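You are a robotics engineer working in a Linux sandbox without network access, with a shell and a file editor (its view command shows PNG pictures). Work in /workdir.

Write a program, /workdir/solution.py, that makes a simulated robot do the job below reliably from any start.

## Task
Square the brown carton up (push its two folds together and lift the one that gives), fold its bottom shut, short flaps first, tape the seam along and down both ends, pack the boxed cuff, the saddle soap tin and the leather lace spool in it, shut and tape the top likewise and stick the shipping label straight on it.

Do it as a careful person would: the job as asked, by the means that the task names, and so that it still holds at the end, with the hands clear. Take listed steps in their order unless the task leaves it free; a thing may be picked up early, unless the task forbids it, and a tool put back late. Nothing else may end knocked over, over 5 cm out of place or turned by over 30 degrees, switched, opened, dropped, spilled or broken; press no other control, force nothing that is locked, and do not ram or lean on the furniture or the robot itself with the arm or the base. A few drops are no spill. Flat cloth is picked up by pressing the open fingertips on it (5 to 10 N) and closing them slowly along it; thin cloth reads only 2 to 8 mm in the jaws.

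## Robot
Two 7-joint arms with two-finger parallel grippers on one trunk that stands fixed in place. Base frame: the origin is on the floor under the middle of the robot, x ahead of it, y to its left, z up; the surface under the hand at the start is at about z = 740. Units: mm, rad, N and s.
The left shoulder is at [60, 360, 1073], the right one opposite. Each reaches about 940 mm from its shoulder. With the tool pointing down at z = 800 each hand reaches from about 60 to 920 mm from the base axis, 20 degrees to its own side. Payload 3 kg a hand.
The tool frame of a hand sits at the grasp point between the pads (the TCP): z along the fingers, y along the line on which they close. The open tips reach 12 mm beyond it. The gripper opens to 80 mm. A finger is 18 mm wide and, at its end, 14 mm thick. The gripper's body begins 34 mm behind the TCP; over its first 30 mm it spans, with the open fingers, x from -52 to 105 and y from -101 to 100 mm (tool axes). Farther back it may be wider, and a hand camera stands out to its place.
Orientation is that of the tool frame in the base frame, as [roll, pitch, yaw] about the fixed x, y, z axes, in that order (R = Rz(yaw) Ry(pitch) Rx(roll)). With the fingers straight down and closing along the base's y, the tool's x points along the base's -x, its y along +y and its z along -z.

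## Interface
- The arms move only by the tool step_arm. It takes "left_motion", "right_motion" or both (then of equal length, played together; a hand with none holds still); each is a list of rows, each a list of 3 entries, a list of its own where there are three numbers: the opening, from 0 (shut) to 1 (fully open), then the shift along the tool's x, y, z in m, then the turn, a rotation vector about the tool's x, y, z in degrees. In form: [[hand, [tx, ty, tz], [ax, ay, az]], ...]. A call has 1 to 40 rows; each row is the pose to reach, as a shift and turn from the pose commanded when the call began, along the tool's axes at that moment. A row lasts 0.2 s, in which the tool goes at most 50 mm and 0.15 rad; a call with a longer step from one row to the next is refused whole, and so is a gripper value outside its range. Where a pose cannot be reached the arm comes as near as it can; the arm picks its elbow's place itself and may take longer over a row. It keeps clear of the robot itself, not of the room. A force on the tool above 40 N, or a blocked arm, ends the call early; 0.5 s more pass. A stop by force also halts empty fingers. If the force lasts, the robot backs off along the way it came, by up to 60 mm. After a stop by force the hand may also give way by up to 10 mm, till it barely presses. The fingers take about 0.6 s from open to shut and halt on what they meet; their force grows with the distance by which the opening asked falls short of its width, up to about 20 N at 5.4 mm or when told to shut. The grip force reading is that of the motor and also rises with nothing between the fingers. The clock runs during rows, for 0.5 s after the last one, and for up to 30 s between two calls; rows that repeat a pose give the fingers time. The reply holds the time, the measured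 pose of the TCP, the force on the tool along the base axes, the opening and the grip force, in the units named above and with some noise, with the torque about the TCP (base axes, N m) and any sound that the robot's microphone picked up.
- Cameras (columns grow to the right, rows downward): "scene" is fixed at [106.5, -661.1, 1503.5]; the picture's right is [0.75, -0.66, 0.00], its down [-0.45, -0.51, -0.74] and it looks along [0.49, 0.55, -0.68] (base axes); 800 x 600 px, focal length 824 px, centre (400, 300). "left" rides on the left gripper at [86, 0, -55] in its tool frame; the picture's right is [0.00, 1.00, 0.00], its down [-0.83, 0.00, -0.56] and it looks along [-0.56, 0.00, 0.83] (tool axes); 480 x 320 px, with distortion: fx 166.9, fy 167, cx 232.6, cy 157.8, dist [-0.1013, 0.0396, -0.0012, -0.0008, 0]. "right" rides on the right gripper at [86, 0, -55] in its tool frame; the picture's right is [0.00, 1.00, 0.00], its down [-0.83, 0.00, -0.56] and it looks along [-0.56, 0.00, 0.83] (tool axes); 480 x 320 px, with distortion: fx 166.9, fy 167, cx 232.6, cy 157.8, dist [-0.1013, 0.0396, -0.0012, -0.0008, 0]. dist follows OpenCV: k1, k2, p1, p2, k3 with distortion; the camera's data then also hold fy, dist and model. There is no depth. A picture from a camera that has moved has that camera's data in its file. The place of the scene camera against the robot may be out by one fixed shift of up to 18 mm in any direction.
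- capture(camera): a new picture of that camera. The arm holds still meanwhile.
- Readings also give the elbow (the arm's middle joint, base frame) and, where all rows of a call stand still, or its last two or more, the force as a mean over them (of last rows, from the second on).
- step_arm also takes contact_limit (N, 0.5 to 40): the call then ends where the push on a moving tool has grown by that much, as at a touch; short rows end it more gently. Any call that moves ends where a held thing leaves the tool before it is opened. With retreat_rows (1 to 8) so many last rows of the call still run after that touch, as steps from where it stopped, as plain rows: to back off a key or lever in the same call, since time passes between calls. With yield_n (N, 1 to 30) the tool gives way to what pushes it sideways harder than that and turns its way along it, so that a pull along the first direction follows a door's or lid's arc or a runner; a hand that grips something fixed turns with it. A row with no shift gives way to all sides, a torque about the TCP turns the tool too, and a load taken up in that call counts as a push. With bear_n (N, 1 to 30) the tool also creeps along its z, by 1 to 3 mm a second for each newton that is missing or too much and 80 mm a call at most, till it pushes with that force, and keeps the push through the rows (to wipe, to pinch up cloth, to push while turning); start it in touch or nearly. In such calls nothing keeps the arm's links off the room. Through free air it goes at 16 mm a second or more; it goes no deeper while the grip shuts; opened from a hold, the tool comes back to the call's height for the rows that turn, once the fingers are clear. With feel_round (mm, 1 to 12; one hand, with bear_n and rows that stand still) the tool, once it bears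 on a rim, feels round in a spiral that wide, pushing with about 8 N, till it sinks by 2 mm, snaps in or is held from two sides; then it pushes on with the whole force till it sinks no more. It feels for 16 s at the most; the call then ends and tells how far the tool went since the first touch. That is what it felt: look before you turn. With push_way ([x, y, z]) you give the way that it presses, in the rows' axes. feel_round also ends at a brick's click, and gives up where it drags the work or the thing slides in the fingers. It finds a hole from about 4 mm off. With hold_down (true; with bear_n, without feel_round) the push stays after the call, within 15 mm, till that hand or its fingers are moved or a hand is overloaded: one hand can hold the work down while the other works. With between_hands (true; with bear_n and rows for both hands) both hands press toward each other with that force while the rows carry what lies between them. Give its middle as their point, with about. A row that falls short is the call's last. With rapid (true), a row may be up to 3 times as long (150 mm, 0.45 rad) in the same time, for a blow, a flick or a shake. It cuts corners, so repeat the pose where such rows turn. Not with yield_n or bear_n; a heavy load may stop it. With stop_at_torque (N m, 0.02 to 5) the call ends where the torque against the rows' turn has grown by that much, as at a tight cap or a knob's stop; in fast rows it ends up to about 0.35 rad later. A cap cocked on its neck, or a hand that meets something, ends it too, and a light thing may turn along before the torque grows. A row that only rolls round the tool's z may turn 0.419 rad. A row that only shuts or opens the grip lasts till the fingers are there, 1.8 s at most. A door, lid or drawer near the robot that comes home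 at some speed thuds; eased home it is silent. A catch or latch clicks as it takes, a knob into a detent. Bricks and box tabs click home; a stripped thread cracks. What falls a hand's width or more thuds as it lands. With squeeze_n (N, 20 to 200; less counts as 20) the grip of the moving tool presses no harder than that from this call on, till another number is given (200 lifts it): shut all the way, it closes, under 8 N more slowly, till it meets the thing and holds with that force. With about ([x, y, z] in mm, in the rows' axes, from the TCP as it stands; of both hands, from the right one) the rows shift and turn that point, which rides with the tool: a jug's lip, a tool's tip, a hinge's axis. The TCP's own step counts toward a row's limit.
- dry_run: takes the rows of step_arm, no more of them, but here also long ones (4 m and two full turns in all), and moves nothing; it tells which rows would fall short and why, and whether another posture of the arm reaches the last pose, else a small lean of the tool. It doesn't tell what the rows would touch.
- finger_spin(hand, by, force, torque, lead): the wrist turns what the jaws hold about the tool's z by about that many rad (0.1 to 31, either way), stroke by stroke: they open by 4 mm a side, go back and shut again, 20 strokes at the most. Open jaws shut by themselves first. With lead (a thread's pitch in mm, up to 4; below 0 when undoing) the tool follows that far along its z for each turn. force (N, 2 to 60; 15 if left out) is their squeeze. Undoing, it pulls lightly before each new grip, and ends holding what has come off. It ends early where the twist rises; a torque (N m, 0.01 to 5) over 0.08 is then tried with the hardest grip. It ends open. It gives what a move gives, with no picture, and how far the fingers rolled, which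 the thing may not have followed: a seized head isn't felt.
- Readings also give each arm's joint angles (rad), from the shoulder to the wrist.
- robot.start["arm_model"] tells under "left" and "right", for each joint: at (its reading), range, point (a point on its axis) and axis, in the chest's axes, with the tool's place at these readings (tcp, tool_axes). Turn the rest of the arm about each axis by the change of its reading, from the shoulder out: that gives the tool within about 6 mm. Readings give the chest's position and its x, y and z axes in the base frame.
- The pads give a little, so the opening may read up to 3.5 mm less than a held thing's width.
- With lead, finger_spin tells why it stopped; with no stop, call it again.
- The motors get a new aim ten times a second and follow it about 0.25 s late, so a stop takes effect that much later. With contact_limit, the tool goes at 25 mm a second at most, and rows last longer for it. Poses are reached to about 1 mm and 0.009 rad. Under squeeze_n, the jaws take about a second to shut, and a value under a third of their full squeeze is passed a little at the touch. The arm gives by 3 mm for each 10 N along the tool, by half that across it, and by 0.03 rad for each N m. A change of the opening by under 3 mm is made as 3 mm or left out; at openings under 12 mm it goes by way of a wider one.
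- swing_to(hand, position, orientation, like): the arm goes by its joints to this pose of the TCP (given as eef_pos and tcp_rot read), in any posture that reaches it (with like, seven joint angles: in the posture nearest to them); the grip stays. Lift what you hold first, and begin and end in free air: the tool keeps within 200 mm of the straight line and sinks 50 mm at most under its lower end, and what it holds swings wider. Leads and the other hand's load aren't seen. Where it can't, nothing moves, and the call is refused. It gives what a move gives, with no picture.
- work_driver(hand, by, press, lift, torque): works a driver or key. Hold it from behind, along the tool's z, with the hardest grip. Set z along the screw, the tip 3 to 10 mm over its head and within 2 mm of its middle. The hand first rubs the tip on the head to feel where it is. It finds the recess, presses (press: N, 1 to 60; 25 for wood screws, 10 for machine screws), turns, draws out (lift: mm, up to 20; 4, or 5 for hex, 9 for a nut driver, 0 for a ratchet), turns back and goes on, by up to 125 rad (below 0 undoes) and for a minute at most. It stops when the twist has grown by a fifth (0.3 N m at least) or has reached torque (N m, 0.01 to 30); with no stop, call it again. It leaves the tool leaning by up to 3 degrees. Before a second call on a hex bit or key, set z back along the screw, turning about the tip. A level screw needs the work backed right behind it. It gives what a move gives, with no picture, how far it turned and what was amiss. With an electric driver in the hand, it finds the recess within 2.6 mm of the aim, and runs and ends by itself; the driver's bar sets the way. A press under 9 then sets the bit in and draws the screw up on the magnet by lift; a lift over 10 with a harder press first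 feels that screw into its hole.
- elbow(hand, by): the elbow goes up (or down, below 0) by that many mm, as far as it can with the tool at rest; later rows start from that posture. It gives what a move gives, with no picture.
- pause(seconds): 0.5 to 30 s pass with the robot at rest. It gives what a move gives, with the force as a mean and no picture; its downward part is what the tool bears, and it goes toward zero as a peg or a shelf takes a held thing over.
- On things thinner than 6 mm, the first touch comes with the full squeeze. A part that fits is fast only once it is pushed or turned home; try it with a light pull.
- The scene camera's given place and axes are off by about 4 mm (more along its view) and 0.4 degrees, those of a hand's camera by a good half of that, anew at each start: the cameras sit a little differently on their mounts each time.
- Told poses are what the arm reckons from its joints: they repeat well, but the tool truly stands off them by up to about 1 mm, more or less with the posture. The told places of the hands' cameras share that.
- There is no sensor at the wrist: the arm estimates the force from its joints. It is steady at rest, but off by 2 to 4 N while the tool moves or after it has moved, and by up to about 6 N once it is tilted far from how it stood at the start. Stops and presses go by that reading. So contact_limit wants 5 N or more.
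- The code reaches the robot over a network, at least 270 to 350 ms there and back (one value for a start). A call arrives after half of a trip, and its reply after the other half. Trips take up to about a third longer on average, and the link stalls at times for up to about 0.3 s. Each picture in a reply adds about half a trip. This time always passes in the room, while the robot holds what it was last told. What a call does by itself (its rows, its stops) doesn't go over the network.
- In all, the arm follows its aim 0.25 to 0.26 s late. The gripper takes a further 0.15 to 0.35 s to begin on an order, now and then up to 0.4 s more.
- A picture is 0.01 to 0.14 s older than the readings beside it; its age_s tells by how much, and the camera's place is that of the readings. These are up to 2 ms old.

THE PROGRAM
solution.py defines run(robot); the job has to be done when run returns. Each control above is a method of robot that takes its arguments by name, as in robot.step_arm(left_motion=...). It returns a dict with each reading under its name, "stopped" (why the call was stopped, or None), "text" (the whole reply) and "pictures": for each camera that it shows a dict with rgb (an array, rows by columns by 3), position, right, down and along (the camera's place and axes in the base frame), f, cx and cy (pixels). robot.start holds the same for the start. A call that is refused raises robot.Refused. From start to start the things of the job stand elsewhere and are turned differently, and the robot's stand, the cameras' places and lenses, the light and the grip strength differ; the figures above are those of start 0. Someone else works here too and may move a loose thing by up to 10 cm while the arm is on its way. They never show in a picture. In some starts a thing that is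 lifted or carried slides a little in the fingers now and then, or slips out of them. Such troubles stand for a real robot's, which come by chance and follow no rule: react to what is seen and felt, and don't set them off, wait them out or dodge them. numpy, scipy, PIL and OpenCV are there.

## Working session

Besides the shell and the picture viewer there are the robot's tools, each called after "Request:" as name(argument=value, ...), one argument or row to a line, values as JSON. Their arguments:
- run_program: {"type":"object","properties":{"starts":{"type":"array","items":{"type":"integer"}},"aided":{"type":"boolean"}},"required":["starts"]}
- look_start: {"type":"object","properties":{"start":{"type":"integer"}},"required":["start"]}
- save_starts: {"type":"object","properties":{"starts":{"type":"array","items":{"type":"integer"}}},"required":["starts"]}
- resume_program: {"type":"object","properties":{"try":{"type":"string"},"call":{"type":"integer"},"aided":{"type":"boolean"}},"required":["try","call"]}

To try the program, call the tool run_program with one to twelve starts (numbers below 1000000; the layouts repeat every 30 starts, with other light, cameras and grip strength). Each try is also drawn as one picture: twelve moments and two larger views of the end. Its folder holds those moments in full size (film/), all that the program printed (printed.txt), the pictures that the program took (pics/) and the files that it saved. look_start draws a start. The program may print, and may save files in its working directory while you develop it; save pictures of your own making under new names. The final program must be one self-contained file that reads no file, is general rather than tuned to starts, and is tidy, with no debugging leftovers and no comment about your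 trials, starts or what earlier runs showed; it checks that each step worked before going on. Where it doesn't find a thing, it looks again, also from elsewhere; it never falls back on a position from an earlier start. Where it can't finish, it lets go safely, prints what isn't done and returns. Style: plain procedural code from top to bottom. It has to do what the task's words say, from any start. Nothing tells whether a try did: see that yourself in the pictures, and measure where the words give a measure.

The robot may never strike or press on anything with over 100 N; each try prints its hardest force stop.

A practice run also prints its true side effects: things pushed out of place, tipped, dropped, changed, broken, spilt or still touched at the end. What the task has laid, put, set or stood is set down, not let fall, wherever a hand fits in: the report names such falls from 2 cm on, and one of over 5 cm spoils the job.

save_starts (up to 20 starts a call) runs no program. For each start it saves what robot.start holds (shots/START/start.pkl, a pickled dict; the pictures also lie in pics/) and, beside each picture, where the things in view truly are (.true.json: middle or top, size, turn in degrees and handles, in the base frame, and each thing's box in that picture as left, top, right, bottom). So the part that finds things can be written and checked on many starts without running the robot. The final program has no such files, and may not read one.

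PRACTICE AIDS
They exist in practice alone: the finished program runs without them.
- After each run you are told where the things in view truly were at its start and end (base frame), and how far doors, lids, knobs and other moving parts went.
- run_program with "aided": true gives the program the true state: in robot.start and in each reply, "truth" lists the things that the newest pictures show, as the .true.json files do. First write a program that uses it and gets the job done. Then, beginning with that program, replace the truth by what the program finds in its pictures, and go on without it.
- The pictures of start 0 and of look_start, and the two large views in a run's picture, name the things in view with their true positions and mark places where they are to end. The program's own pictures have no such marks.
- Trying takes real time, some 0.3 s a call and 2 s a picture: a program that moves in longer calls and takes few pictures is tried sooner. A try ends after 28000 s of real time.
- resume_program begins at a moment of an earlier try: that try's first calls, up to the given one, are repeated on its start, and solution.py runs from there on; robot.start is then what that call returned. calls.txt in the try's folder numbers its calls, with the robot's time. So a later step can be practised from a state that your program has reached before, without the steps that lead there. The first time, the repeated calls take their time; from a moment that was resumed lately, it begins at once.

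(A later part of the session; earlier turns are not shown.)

```bash
cd /workdir; wc -l src/*; cat src/1_base.py
```

```text
  292 src/1_base.py
  467 src/2_sight.py
  960 src/3_job.py
 1719 total
"""Square, fold, tape, pack, shut and label a carton with two arms. Lengths in mm, angles in degrees."""
import collections
import contextlib
import itertools

import cv2
import numpy as np
from scipy.optimize import least_squares, minimize
from scipy.spatial.transform import Rotation
from scipy.stats import theilslopes

X, Y, Z = np.eye(3)
HANDS = ("left", "right")
SIDE = {"left": Y, "right": -Y}
BASE = {hand: 60 * X + 360 * SIDE[hand] for hand in HANDS}
TABLE = 740.0
FREE = TABLE + 340          # height at which a hand passes over everything on the table

# The carton: half length and half width between the middles of its walls, and so on.
HALF_LONG, HALF_WIDE, WALL, FLAP, CARD = 106.7, 76.7, 101.0, 76.0, 3.5
FLAT_LONG, FLAT_WIDE, FLAT_TOP = 360.0, 254.0, TABLE + 11
MID_ON_FLAPS = TABLE + 126  # height of the walls' middle while it stands on open flaps
MID_ON_BOTTOM = TABLE + 53  # the same while it stands on its shut bottom

robot = None
now = {}                    # the newest readings
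aim = {}                    # for each hand the place, orientation and opening last commanded
heard = []                  # the sounds picked up so far


class Unfinished(Exception):
    """A step did not work and the job cannot go on."""


# ---------------------------------------------------------------- geometry

def vec(*numbers):
    return np.array(numbers, float)


def unit(v):
    return np.asarray(v, float) / np.linalg.norm(v)


def sin(degrees):
    return np.sin(np.radians(degrees))


def cos(degrees):
    return np.cos(np.radians(degrees))


def rot(axis, degrees):
    return Rotation.from_rotvec(unit(axis) * np.radians(degrees)).as_matrix()


def heading(degrees):
    return vec(cos(degrees), sin(degrees), 0)


def yaw_of(direction):
    return np.degrees(np.arctan2(direction[1], direction[0]))


def wrap(degrees, period=360):
    return (degrees + period / 2) % period - period / 2


def level(point, height):
    return vec(point[0], point[1], height)


def apart(a, b):
    """Distance as seen from above."""
    return np.hypot(a[0] - b[0], a[1] - b[1])


def tool(fingers, camera):
    """Orientation with the fingers pointing one way and the camera standing out toward another."""
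    z = unit(fingers)
    x = unit(camera - z * (camera @ z))
    return np.column_stack([x, np.cross(z, x), z])


DOWN = tool(-Z, -X)


# ---------------------------------------------------------------- arm postures

def forward(hand, q):
    """Tool pose at these joint angles, with a point and the direction of each joint's axis."""
    model = now["arm_model"][hand]
    R, shift, points, axes = np.eye(3), np.array(now["chest position"], float), [], []
    for angle, rest, point, axis in zip(q, model["at"], np.array(model["point"]), np.array(model["axis"])):
        points.append(R @ point + shift)
        axes.append(R @ axis)
        step = cv2.Rodrigues(axis * (angle - rest))[0]
        shift, R = shift + R @ (point - step @ point), R @ step
    return R @ model["tcp"] + shift, R @ np.array(model["tool_axes"]).T, np.array(points), np.array(axes)


def solve_arm(hand, p, R, seed):
    """Joint angles near the seed that reach a pose with the elbow up and off the limits, and their cost."""
    low, high = np.array(now["arm_model"][hand]["range"]).T

    def cramp(q):
        return np.maximum(q - high + 0.4, 0) - np.maximum(low + 0.4 - q, 0)

    def residual(q):
        p0, R0 = forward(hand, q)[:2]
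        return np.r_[(p0 - p) / 15, 20 * cv2.Rodrigues(R0 @ R.T)[0].ravel(), 2 * cramp(q), 0.6 * q[2]]

    def slope(q):
        p0, _, points, axes = forward(hand, q)
        return np.vstack([np.cross(axes, p0 - points).T / 15, 20 * axes.T,
                          np.diag(2.0 * (cramp(q) != 0)), 0.6 * np.eye(7)[2]])

    fit = least_squares(residual, np.clip(seed, low + 0.01, high - 0.01), slope, (low, high), max_nfev=40, ftol=1e-3)
    return fit.x, fit.cost


def posture(hand, poses):
    """The joint angles for the first of these poses from which the arm follows all of them most easily."""
    best = (np.inf, None)
    for q5, q7 in itertools.product((0, -1.7, 1.7), (-2.6, -0.8, 1.0)):
        first, worst = solve_arm(hand, *poses[0], vec(0, 0.2, 0, 2.1, q5, 0.8, q7))
        q = first
        for p, R in poses[1:]:
            if worst < best[0]:
                before = q
                q, cost = solve_arm(hand, p, R, q)
                worst = max(worst, cost + max(0, np.abs(q - before).max() - 1.8))
        worst += 0.01 * abs(first[4]) + 0.6 * max(0, abs(first[4]) - 1.9)
        if worst < best[0]:
            best = (worst, first)
    return best


# ---------------------------------------------------------------- moving

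def place(hand):
    return np.array(now[hand + "_eef_pos"], float)


def facing(hand):
    return Rotation.from_euler("xyz", now[hand + "_tcp_rot"]).as_matrix()


def force(hand):
    return np.array(now[hand + "_wrist_force"], float)


def gap(hand):
    return now[hand + "_finger_gap"]


def give(hand):
    """How far the hand stands above the place commanded. That tells how hard it bears on something."""
    return place(hand)[2] - aim[hand][0][2]


def take_in(reply):
    now.update(reply)
    heard.extend(line for line in reply["text"].splitlines() if "heard" in line)
    return reply


def stay(hand):
    """Take the pose where the hand stands as the one commanded."""
    aim[hand] = (place(hand), facing(hand), aim[hand][2])


def begin(the_robot):
    global robot
    robot = the_robot
    now.update(robot.start)
    for hand in HANDS:
        aim[hand] = (place(hand), facing(hand), min(1.0, gap(hand) / 80))


def rows_through(ways, step, turn):
    """Cut each hand's waypoints (place, orientation, opening; None keeps one) into rows that run together."""
    last = {hand: aim[hand] for hand in ways}
    rows = {hand: [] for hand in ways}
    for i in range(max(map(len, ways.values()))):
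        goal, spin, count = {}, {}, 1
        for hand, points in ways.items():
            point = points[min(i, len(points) - 1)]
            point = point if isinstance(point, tuple) else (point,)
            goal[hand] = tuple(old if new is None else new for new, old in itertools.zip_longest(point, last[hand]))
            spin[hand] = Rotation.from_matrix(last[hand][1].T @ goal[hand][1]).as_rotvec()
            need = max(np.linalg.norm(goal[hand][0] - last[hand][0]) / step, np.linalg.norm(spin[hand]) / turn)
            count = max(count, int(np.ceil(need - 1e-6)))
        for hand in ways:
            (p0, R0, _), (p1, _, opening) = last[hand], goal[hand]
            for share in np.arange(1, count + 1) / count:
                rows[hand].append((p0 + share * (p1 - p0), R0 @ cv2.Rodrigues(share * spin[hand])[0], opening))
        last = goal
    return rows


def move(ways, step=40, turn=0.13, rest=0, **options):
    """Move one or both hands through waypoints. Tells whether they got there without being stopped."""
    rows = rows_through(ways, step, turn)
    rows = {hand: rows[hand] + rows[hand][-1:] * rest for hand in rows}
    for first in range(0, len(rows[next(iter(rows))]), 40):
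        motions = {}
        for hand in rows:
            p0, R0, _ = aim[hand]
            motions[hand + "_motion"] = [
                [float(opening), (R0.T @ (p - p0) / 1000).tolist(),
                 Rotation.from_matrix(R0.T @ R).as_rotvec(degrees=True).tolist()]
                for p, R, opening in rows[hand][first:first + 40]]
        reply = take_in(robot.step_arm(**motions, **options))
        for hand in rows:
            aim[hand] = rows[hand][first:first + 40][-1]
        fell_short = "out of reach" in reply["text"] and any(
            np.linalg.norm(place(hand) - aim[hand][0]) > 12 for hand in rows)
        if reply["stopped"] or fell_short:
            if "left the tool" in str(reply["stopped"]):
                wait(1)  # the jaws take a moment to shut on nothing
            for hand in rows:
                stay(hand)
            return False
    return True


def go(hand, *points, **options):
    return move({hand: points}, **options)


def together(pairs, **options):
    """Move both hands through waypoints given as (left, right) pairs."""
    return move(dict(zip(HANDS, zip(*pairs))), **options)


def grip(hand, opening):
    go(hand, (None, None, opening), rest=6)


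def touch(hand, goal, push=6):
    """Move slowly toward the goal. Tells whether the hand met something on the way."""
    return not go(hand, goal, step=2.5, contact_limit=push)


def wait(seconds):
    take_in(robot.pause(seconds=seconds))


def need(condition, complaint):
    if not condition:
        raise Unfinished(complaint)


def rise(hand, height=FREE):
    stay(hand)
    if place(hand)[2] < height - 5:
        go(hand, level(place(hand), height))


def swing(hand, p, R, then=()):
    """Go through free air to a pose, in a posture that also suits the poses that follow."""
    q = posture(hand, [(p, R), *then])[1]
    try:
        take_in(robot.swing_to(hand=hand, position=p.tolist(), like=q.tolist(),
                               orientation=Rotation.from_matrix(R).as_euler("xyz").tolist()))
    except robot.Refused:
        pass
    stay(hand)
    if np.linalg.norm(place(hand) - p) > 3 or np.trace(facing(hand).T @ R) < 2.999:
        need(go(hand, (p, R)), f"the {hand} hand could not get to {p.round()}")


def hover(hand, poses, opening=None, height=FREE):
    """Bring the hand over the first of these poses, ready to go through them."""
    rise(hand, height)
    p, R = poses[0][:2]
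    swing(hand, level(p, max(height, p[2])), R, [pose[:2] for pose in poses])
    if opening is not None and opening != aim[hand][2]:
        go(hand, (None, None, opening), rest=2)


def hover_both(ways, opening, height=FREE):
    """Hover with both hands, each over the first of its poses. The hand that is more in the other's way goes first."""
    for i in sorted((0, 1), key=lambda i: apart(place(HANDS[i]), ways[1 - i][0][0])):
        hover(HANDS[i], ways[i], opening, height)


def park(hand, aside=380):
    rise(hand)
    swing(hand, vec(400, 0, FREE + 20) + aside * SIDE[hand], DOWN)
```

```bash
cd /workdir; cat src/2_sight.py
```

```text
# ---------------------------------------------------------------- shapes

CUFF, TIN, SPOOL = "boxed cuff", "saddle soap tin", "leather lace spool"
GOODS = {CUFF: (85, 55, 36), TIN: (54, 54, 27), SPOOL: (50, 50, 36)}
SPREAD = 38                 # how far the long top flaps stay leaning out while the carton is packed
LABEL_LONG, LABEL_WIDE, LABEL_TOP, TAB = 114.0, 76.0, TABLE + 75, 38.0
HANDLE_WIDTH = 22

# A shape is a colour, the height of its main outline and convex solids: along it, to its left, and height.
Shape = collections.namedtuple("Shape", "colour height solids")
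Sighting = collections.namedtuple("Sighting", "centre along match pose")


def block(xs, ys, zs):
    return np.array(list(itertools.product(xs, ys, zs)), float)


def slab(length, width, low, high):
    return block((-length / 2, length / 2), (-width / 2, width / 2), (low, high))


def disc(radius, centre):
    return np.array([centre + radius * heading(angle) for angle in range(0, 360, 15)])


def open_carton(mid, short, long):
    """The carton with its short and long upper flaps folded in by these angles."""
    solids = []
    for out, half, width, hinge, angle in ((X, HALF_LONG, HALF_WIDE, 47, short), (Y, HALF_WIDE, HALF_LONG, 51, long)):
        for side in (out, -out):
            edge = np.array([half * side + way * (width - CARD) * np.cross(Z, side) for way in (-1, 1)])
            top = edge + (mid + hinge) * Z
            solids += [np.vstack([edge + TABLE * Z, top]),
                       np.vstack([top, top + FLAP * (Z * cos(angle) - side * sin(angle))])]
    if mid == MID_ON_BOTTOM:
        solids.append(slab(2 * HALF_LONG, 2 * HALF_WIDE, TABLE, TABLE))
    return Shape("card", mid + 51 + FLAP * min(cos(short), cos(long)), solids)


FLAT = Shape("card", FLAT_TOP, [slab(FLAT_LONG, FLAT_WIDE, FLAT_TOP - 3, FLAT_TOP)])
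LYING = Shape("card", TABLE + 157, [slab(217, FLAT_WIDE, TABLE, TABLE + 157)])
STANDING, BOTTOM_UP = open_carton(MID_ON_FLAPS, 0, 0), open_carton(MID_ON_FLAPS, 90, 90)
UPRIGHT, SHUT = open_carton(MID_ON_BOTTOM, 0, 0), open_carton(MID_ON_BOTTOM, 90, 90)
SPREAD_OPEN = open_carton(MID_ON_BOTTOM, 0, -SPREAD)
ON_ITS_END = Shape("card", TABLE + 217, [block((-126, 53), (-78, 78), (TABLE, TABLE + 217))])
GUN = Shape("red", TABLE + 50, [disc(38, vec(75, 28, TABLE + 55)),
                                block((-114, 15), (-11, 11), (TABLE + 15, TABLE + 43))])
FALLEN_SPOOL = Shape("leather", TABLE + 25, [slab(29, 42, TABLE + 25, TABLE + 25)])
LABEL = Shape("white", LABEL_TOP, [slab(LABEL_LONG, LABEL_WIDE, LABEL_TOP, LABEL_TOP)])


# ---------------------------------------------------------------- seeing

CAMERA = vec(86, 0, -55)
CAMERA_TILT = 34
LOOK_PITCH = 19             # with the hand pitched by this much, what lies under the camera is clear of the fingers
SURE = 0.5                  # the least match that counts as found
camera_error = {hand: np.zeros(3) for hand in HANDS}


def ramp(value, no, yes):
    return np.clip(2 * (value - no) / (yes - no) - 1, -1, 1)


def likeness(colour, warm, green, light):
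    """From -1 to 1: how well pixels match a colour. Warmth, greenness and lightness count from the table's blue."""
    tests = {"table": [(warm, 0.22, 0.08)],
             "card": [(warm, 0.2, 0.8), (green, -0.25, -0.1)],
             "magenta": [(green, -0.05, -0.35), (warm, 1.3, 1.0)],
             "red": [(green, -0.04, -0.24), (warm, 0.3, 0.8)],
             "leather": [(warm, 0.5, 1.0), (light, 0.1, -0.3)],
             "pale": [(warm, 0.08, 0.28), (warm, 0.92, 0.72), (light, -0.4, 0.2), (green, -0.2, -0.1)],
             "gold": [(warm, 0.1, 0.3), (green + 0.3 * light, 0.1, 0.2)],
             "white": [(warm, 0.08, 0.22), (warm, 0.85, 0.6), (light, -0.3, 0.6)]}
    return np.min([ramp(*test) for test in tests[colour]], axis=0)


def with_colours(picture):
    red, green, blue = np.log(cv2.GaussianBlur(np.float32(picture["rgb"]), (0, 0), 0.5) + 6).transpose(2, 0, 1)
    colours = np.dstack([red - blue, green - (red + blue) / 2, (red + green + blue) / 3])
    lit = colours[colours[..., 2] > 3.5]
    bluest = lit[lit[:, 0] < np.percentile(lit[:, 0], 6) + 0.06]
    return {**picture, "colours": colours - np.median(bluest, axis=0)}


def snap(hand):
    picture = with_colours(take_in(robot.capture(camera=hand))["pictures"][hand])
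    return {**picture, "position": picture["position"] + facing(hand) @ camera_error[hand], "gap": gap(hand)}


def top_view(picture, origin, reach, scale):
    """The colours on the level plane round the origin (columns along x, rows along y), and where they are seen."""
    steps = np.arange(-round(reach * scale), round(reach * scale) + 1) / scale
    rays = origin + steps[None, :, None] * X + steps[:, None, None] * Y - picture["position"]
    depth = np.maximum(rays @ picture["along"], 1)
    x, y = rays @ picture["right"] / depth, rays @ picture["down"] / depth
    k1, k2, p1, p2, k3 = picture["dist"]
    r2 = np.minimum(x * x + y * y, 4)
    stretch = 1 + r2 * (k1 + r2 * (k2 + r2 * k3))
    column = picture["cx"] + picture["f"] * (x * stretch + 2 * p1 * x * y + p2 * (r2 + 2 * x * x))
    row = picture["cy"] + picture["fy"] * (y * stretch + 2 * p2 * x * y + p1 * (r2 + 2 * y * y))
    past_the_hand = (y < 0.22) | (y < 0.7) & (np.abs(x) < picture["gap"] / 200 - 0.05)
    seen = past_the_hand & (r2 < 4) & (row > 1) & (column > 1) & (column < picture["rgb"].shape[1] - 2)
    view = cv2.remap(picture["colours"], np.float32(column), np.float32(row), cv2.INTER_LINEAR)
    return view.transpose(2, 0, 1), np.float32(seen)


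def silhouette(picture, shape, pose, origin, reach, scale):
    """The shape at a pose, as top_view would show it. Card gives, so the pose may also stretch and shear it."""
    x, y, yaw, longer, wider, shear = pose
    axes = np.array([(1 + longer) * heading(yaw), (1 + wider) * heading(yaw + 90 + shear), Z])
    eye, half = picture["position"], round(reach * scale)
    mask = np.zeros((2 * half + 1, 2 * half + 1), np.uint8)
    for solid in shape.solids:
        rays = solid @ axes + vec(x, y, 0) - eye
        pixels = (eye + rays * (origin[2] - eye[2]) / rays[:, 2:] - origin)[:, :2] * scale + half
        cv2.fillConvexPoly(mask, cv2.convexHull(np.int32(np.round(16 * pixels))), 1, cv2.LINE_8, 4)
    return mask


def colour_map(picture, colour, origin, reach, scale):
    """The likeness to a colour in a top view, with fine print closed over."""
    view, seen = top_view(picture, origin, reach, scale)
    return cv2.morphologyEx(np.float32(likeness(colour, *view)), cv2.MORPH_CLOSE, brush(round(3 * scale))) * seen, seen


def blur(image, seen, sigma):
    return cv2.GaussianBlur(image * seen, (0, 0), sigma) / (cv2.GaussianBlur(seen, (0, 0), sigma) + 1e-3)


def brush(radius):
    return cv2.getStructuringElement(cv2.MORPH_ELLIPSE, (2 * radius + 1, 2 * radius + 1))


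def with_border(mask, width):
    """Weights that sum to one inside the mask and to minus one in a band round it."""
    band = cv2.dilate(mask, brush(width)) - mask
    return np.float32(mask / max(mask.sum(), 1) - band / max(band.sum(), 1))


def extent(shape):
    """The radius of a shape, and the reach of a top view that takes in the shape and its surroundings."""
    radius = max(np.hypot(*solid[:, :2].T).max() for solid in shape.solids)
    return radius, 1.35 * radius + 25


def match(picture, shape, pose):
    """From -1 to 1: how well the shape at this pose stands out in the picture."""
    radius, size = extent(shape)
    origin, scale = level(pose, shape.height), min(3.0, 200 / radius)
    weights = with_border(silhouette(picture, shape, pose, origin, size, scale), round(12 * scale))
    return (weights * colour_map(picture, shape.colour, origin, size, scale)[0]).sum() / 2


def locate(picture, shape, guess, reach, yaws=(0,), allowed=None):
    """Fit a shape to the picture within reach of the guess, starting from the best of these yaws."""
    radius, size = extent(shape)
    pose, scale = guess, min(0.5, 70 / radius)
    for stray in (reach, 15):
        origin = level(pose, shape.height)
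        colour, best = colour_map(picture, shape.colour, origin, size + stray, scale)[0], -np.inf
        for yaw in yaws:
            mask = silhouette(picture, shape, (*origin[:2], yaw, 0, 0, 0), origin, size, scale)
            scores = cv2.matchTemplate(colour, with_border(mask, round(12 * scale)), cv2.TM_CCORR)
            steps = (np.arange(len(scores)) - len(scores) // 2) / scale
            xs, ys = np.meshgrid(origin[0] + steps, origin[1] + steps)
            if allowed:
                scores[~allowed(xs, ys)] = -2
            if scores.max() > best:
                best, pose = scores.max(), vec(xs.flat[scores.argmax()], ys.flat[scores.argmax()], yaw, 0, 0, 0)

    origin, scale = level(pose, shape.height), min(3.0, 200 / radius)
    colour, seen = colour_map(picture, shape.colour, origin, size, scale)
    edges = (blur(colour, seen, scale) - blur(colour, seen, 6 * scale)) * seen
    steps, stiffness = np.diag([4, 4, 200 / radius, -0.03, -0.03, 2]), 15
    if len(yaws) == 1:  # a round lid, whose rim may or may not shine
        steps, stiffness = np.vstack([steps[:2], (0, 0, 0, 0.1, 0.1, 0)]), 1
    elif shape.colour != "card":
        steps = steps[:3]
    elif len(shape.solids) == 1:
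        steps = steps[:5]

    def misfit(change):
        tried = pose + change @ steps
        inside = silhouette(picture, shape, tried, origin, size, scale) > 0
        return edges[inside].sum() * (stiffness * tried[3:5] @ tried[3:5] - 1)

    for _ in range(2):
        simplex = np.vstack([np.eye(len(steps)), np.zeros(len(steps))]) - 0.25
        pose = pose + minimize(misfit, simplex[-1], method="Nelder-Mead",
                               options={"initial_simplex": simplex, "xatol": 0.02, "fatol": np.inf}).x @ steps
    return Sighting(level(pose, TABLE), heading(pose[2]), match(picture, shape, pose), pose)


def look(hand, target, distance, yaw=0):
    """A picture of the target from this far above, taken with the hand pitched as suits the arm."""
    def pose(pitch):
        R = rot(Z, yaw) @ rot(Y, pitch) @ DOWN
        return target + distance * (Z - sin(LOOK_PITCH - pitch) * heading(yaw)) - R @ CAMERA, R

    def strain(one):
        return max(posture(hand, [(level(one[0], max(one[0][2], FREE)), one[1]), one])[0], 0.03)

    p, R = min(map(pose, LOOK_PITCH + vec(0, -9, 9, -19, -29)), key=strain)
    other = HANDS[hand == "left"]
    if apart(place(other), p) < 330:
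        park(other)
    with contextlib.suppress(Unfinished):  # a picture from short of that place serves as well
        hover(hand, [(p, R)], 1)
        go(hand, p, rest=1)
    return snap(hand)


def views(hand, target, distance):
    """Pictures of the target: first from straight above, then, as long as more are wanted, from elsewhere."""
    for x, y, farther in ((0, 0, 0), (0, 0, 70), (0, 130, 40), (0, -130, 40), (90, 0, 40), (-60, 0, 40)):
        yield look(hand, target + vec(x, y, 0), distance + farther)


def find(what, hand, shape, guess, distance, reach, yaws=(0,), allowed=None):
    for picture in views(hand, level(guess, shape.height), distance):
        sighting = locate(picture, shape, guess, reach, yaws, allowed)
        if sighting.match > SURE:
            return sighting
    raise Unfinished(f"the {what} was not found")


def about(along, degrees, step=4):
    return yaw_of(along) + np.arange(-degrees, degrees + 1, step)


def calibrate(hand, shape, centre, along, distance):
    """Learn how the camera sits on its mount: its error turns with the hand, while the thing lies still."""
    for _ in range(3):
        terms, places = [], []
        for yaw in (-80, 0, 80):
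            picture = look(hand, level(centre, shape.height), distance, yaw)
            centre = locate(picture, shape, centre, 110, about(along, 20)).centre
            terms.append(np.hstack([np.eye(2), rot(Z, yaw)[:2, :2]]))
            places.append(centre[:2])
        solution, misfit = np.linalg.lstsq(np.vstack(terms), np.hstack(places), rcond=None)[:2]
        log("calibrate", hand, solution.round(1), misfit.round(1))
        if misfit[0] < 12:
            camera_error[hand] -= (rot(Y, LOOK_PITCH) @ DOWN).T @ vec(*solution[2:], 0)
            return


# ---------------------------------------------------------------- finding things

TABLE_WIDTH, BENCH_DEPTH = 1240, 400


def bare_table(picture, origin, reach, share):
    """The x and y of points, 2 mm apart, on each stretch of bare table with this share of the largest one's size."""
    blue = np.uint8(colour_map(picture, "table", origin, reach, 0.5)[0] > 0)
    _, patches, sizes, _ = cv2.connectedComponentsWithStats(cv2.morphologyEx(blue, cv2.MORPH_OPEN, brush(3)))
    areas = np.r_[0, sizes[1:, cv2.CC_STAT_AREA]]
    rows, columns = np.nonzero(areas[patches] > share * areas.max())
    return origin[0] - reach + 2 * columns, origin[1] - reach + 2 * rows


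def find_table_edges():
    """The x of the table's front edge and the y of its left edge."""
    origin = vec(430, 330, TABLE)
    for picture in views("left", origin, 480):
        xs, ys = bare_table(picture, origin, 480, 0.5)
        if len(xs) > 20000:
            return np.percentile(xs, 2), np.percentile(ys, 99.8)
    raise Unfinished("the table was not found")


def find_leaflet(room):
    """A point on the foot of the leaflet that stands behind the bench, and the way it leans."""
    origin = vec(room["front"] + BENCH_DEPTH, room["middle"], TABLE)
    for picture in views("left", origin, 400):
        xs, ys = bare_table(picture, origin, 260, 0.1)
        rows = np.unique(ys[np.abs(ys - origin[1]) < 140])
        if len(rows) > 80:
            ends = np.array([xs[ys == y].max() for y in rows])
            slope, x = theilslopes(ends, rows - origin[1], method="joint")[:2]
            if np.median(np.abs(ends - x - slope * (rows - origin[1]))) < 4:
                return vec(x, origin[1], TABLE), unit(vec(1, -slope, 0))
    raise Unfinished("the leaflet was not found")


def on_bench(room, taken=()):
    """A test for places on the front part of the table that are not near any of the taken (place, radius)."""
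    def test(xs, ys):
        free = (xs > room["front"]) & (xs < room["front"] + BENCH_DEPTH)
        free &= np.abs(ys - room["middle"]) < TABLE_WIDTH / 2
        for point, radius in taken:
            free &= apart((xs, ys), point) > radius
        return free
    return test


def locate_goods(picture, name, guess, reach, allowed=None, floor=TABLE):
    """Fit one of the goods to the picture. A round one that shows no pale lid may be the tin, lying upside down."""
    top = floor + GOODS[name][2]
    if name == CUFF:
        shape = Shape("magenta", top, [slab(*GOODS[name][:2], floor, top)])
        return locate(picture, shape, guess, reach, range(0, 180, 10), allowed)
    for colour, radius in (("pale", 23 if name == TIN else 25), ("gold", 27)):
        sighting = locate(picture, Shape(colour, top, [disc(radius, top * Z)]), guess, reach, (0,), allowed)
        if sighting.match > SURE:
            break
    return sighting


def gold_rim(guess):
    """How yellow the rim of the round lid at this place is, from close by. That tells the tin from the spool."""
    picture = look("left", level(guess, TABLE + 30), 210)
    centre = locate_goods(picture, SPOOL, guess, 20).centre
    green = top_view(picture, level(centre, TABLE + 30), 30, 1)[0][1]
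    radius = np.hypot(*np.mgrid[-30:31, -30:31])
    log("rim", centre.round(), np.percentile(green[(radius > 21) & (radius < 29)], 90).round(2))
    return np.percentile(green[(radius > 21) & (radius < 29)], 90)


def carton_hides(picture, point, room):
    """Tells whether the picture shows the open carton where this point would be."""
    if not room["box"]:
        return False
    centre, along = room["box"]
    return silhouette(picture, SPREAD_OPEN, (*centre[:2], yaw_of(along), 0, 0, 0), level(point, TABLE + 25), 1, 1).any()


def find_goods(room):
    """Look over the left half of the bench for the goods that are not packed yet."""
    guess = vec(room["front"] + 200, room["middle"] + 290, TABLE)
    taken, missing = [(room["box"][0], 100)] if room["box"] else [], list(room["goods"])
    for picture in views("left", guess + 36 * Z, 440):
        for name in missing[:]:
            sighting = locate_goods(picture, name, guess, 380, on_bench(room, taken))
            if sighting.match > SURE:
                room["goods"][name] = sighting[:2]
                taken.append((sighting.centre, 40))
                missing.remove(name)
        if missing == [SPOOL]:
            sighting = locate(picture, FALLEN_SPOOL, guess, 380, range(0, 180, 15), on_bench(room, taken))
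            log("fallen?", sighting.centre.round(), round(sighting.match, 2), carton_hides(picture, sighting.centre, room))
            if sighting.match > 0.65 and not carton_hides(picture, sighting.centre, room):
                stand_spool_up(sighting.centre, room)
        if not missing:
            break
    need(not missing, f"the {' and the '.join(missing)} could not be found")
    if TIN in room["goods"] and gold_rim(room["goods"][TIN][0]) < gold_rim(room["goods"][SPOOL][0]):
        room["goods"].update({TIN: room["goods"][SPOOL], SPOOL: room["goods"][TIN]})


def still_there(name, room):
    """Check from close by that one of the goods is where it should be; if not, look for the goods anew."""
    sighting = locate_goods(snap("left"), name, room["goods"][name][0], 20)
    if sighting.match > SURE and apart(sighting.centre, room["goods"][name][0]) < 22:
        room["goods"][name] = sighting[:2]
        return True
    find_goods(room)
    return False


def find_flat(room):
    """The middle of the flat carton and the way to its fold that gives, which lies away from the upper slots."""
    guess = room["flat"][0]
    for picture in views("left" if guess[1] > -20 else "right", level(guess, FLAT_TOP), 440):
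        centre, along, quality, _ = locate(picture, FLAT, guess, 200, range(0, 180, 3), on_bench(room))
        light = top_view(picture, level(centre, FLAT_TOP), 140, 1)[0][2]

        def slot_darkness(way):
            points = np.int32(140.5 + block(range(-37, -22), (-115, -100, -85, -70, 70, 85, 100, 115), [0])
                              @ [way, np.cross(Z, way), Z])
            values = light[points[:, 1], points[:, 0]].reshape(15, 8)
            return np.median(values) - values.min(axis=0).mean()

        if quality > 0.65 and abs(slot_darkness(along) - slot_darkness(-along)) > 0.06:
            return centre, max(along, -along, key=slot_darkness)
    raise Unfinished("the flat carton was not found")


def find_gun(room):
    """The grasp point on the gun's handle and the way its nose points, from where the hand is if that shows it."""
    guess = room["gun"][0]
    sighting = locate(snap("right"), GUN, guess, 30, about(room["gun"][1], 20))
    if sighting.match < 0.65:
        sighting = find("tape gun", "right", GUN, guess, 360, 250, range(0, 360, 6), on_bench(room))
    return sighting[:2]


def gun_in_jaws():
    """How far the held gun has tipped nose down and how far out along the fingers it lies; NaN if that is unclear.

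    Both follow from the width of its handle in a picture and from where the handle's edges meet.
    """
    picture = snap("right")
    lens = np.array([[picture["f"], 0, picture["cx"]], [0, picture["fy"], picture["cy"]], [0, 0, 1]])
    rgb = cv2.undistort(np.uint8(picture["rgb"]), lens, np.array(picture["dist"]))
    red, green, blue = np.log(cv2.GaussianBlur(np.float32(rgb), (0, 0), 0.7) + 6).transpose(2, 0, 1)
    handle = (green - (red + blue) / 2 < -0.14) | (red < 3)
    rows, middle = np.arange(10, 210), round(picture["cx"])
    widths = handle[rows, middle:].argmin(axis=1) + handle[rows, middle - 1::-1].argmin(axis=1) - 4
    usable = (widths > 20) & (widths < 150)
    if usable.sum() > 30:
        rows, widths = rows[usable] - picture["cy"], widths[usable]
        slope, width = theilslopes(widths, rows, method="joint")[:2]
        droop = np.degrees(np.arctan2(-slope * picture["fy"], width)) - CAMERA_TILT
        from_camera = HANDLE_WIDTH * picture["f"] / np.hypot(width, slope * picture["fy"]) + 5
        if -5 < droop < 45 and np.median(np.abs(widths - width - slope * rows)) < 2:
            return droop, (from_camera + CAMERA[0] * sin(droop)) / cos(droop) + CAMERA[2]
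    return np.nan, np.nan


def find_label(room, guess, distance, reach):
    """The middle of the label on the feeder and the way from its free end into the feeder."""
    sighting = find("label", "right", LABEL, guess, distance, reach, range(-66, 67, 6), on_bench(room))
    return level(sighting.centre, LABEL_TOP), sighting.along


def find_box(room, *shapes):
    """Note where the carton stands now. Returns which of the shapes it has, and the picture from above."""
    centre, along = room["box"]
    height = max(shape.height for shape in shapes)
    for picture in views("left", level(centre, height), 310):
        sightings = [locate(picture, shape, centre, 110, about(along, 28)) for shape in shapes]
        matches = vec(*[sighting.match for sighting in sightings])
        if len(shapes) > 1:
            # From the side, a shape of the wrong height no longer fits.
            side_view = look("left", level(centre + 130 * Y, height), 290)
            log("top", matches.round(2))
            matches = (matches + [match(side_view, shape, seen.pose) for shape, seen in zip(shapes, sightings)]) / 2
        log("box", matches.argmax(), matches.round(2))
        if matches.max() > 0.6:
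            room["box"] = sightings[matches.argmax()][:2]
            if apart(room["box"][0], centre) < 60:
                return shapes[matches.argmax()], picture
            centre, along = room["box"]
    raise Unfinished("the carton was not found in the shape it should have")


def bare_seam(room, mid):
    """The length of the shut seam that shows no tape. Tape is warmer in colour than card, or paler where it shines."""
    centre, along = room["box"]
    bare, across = np.arange(-90, 91, 10), (-10, -7, 7, 10, -55, -48, 48, 55)
    for shift in (130 * Y, 60 * X - 110 * Y):
        picture = look("left", level(centre + shift, mid + 53), 290)
        warm = top_view(picture, level(centre, mid + 53), 130, 1)[0][0]
        points = np.int32(130.5 + block(bare, across, [0]) @ [along, np.cross(Z, along), Z])
        seam, card = np.median(warm[points[:, 1], points[:, 0]].reshape(-1, 2, 4), axis=2).T
        log("seam", (seam - card).round(1))
        bare = bare[np.abs(seam - card) < 0.14]
        if not len(bare):
            break
    return 10 * len(bare)


def survey(room):
    """Find the table, the leaflet and all things of the job."""
    front, left = find_table_edges()
    room.update(front=front, left=left, middle=left - TABLE_WIDTH / 2)
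    room["leaflet"] = find_leaflet(room)
    find_goods(room)
    room["flat"] = (vec(front + 200, room["middle"], TABLE), -Y)
    room["flat"] = find_flat(room)
    right_half = vec(front + 180, room["middle"] - 340, TABLE)
    room["gun"] = find("tape gun", "right", GUN, right_half, 420, 300, range(0, 360, 6), on_bench(room))[:2]
    room["gun home"] = room["gun"]
    room["label"] = find_label(room, right_half + 90 * X, 380, 300)
    calibrate("right", LABEL, *room["label"], 190)
```

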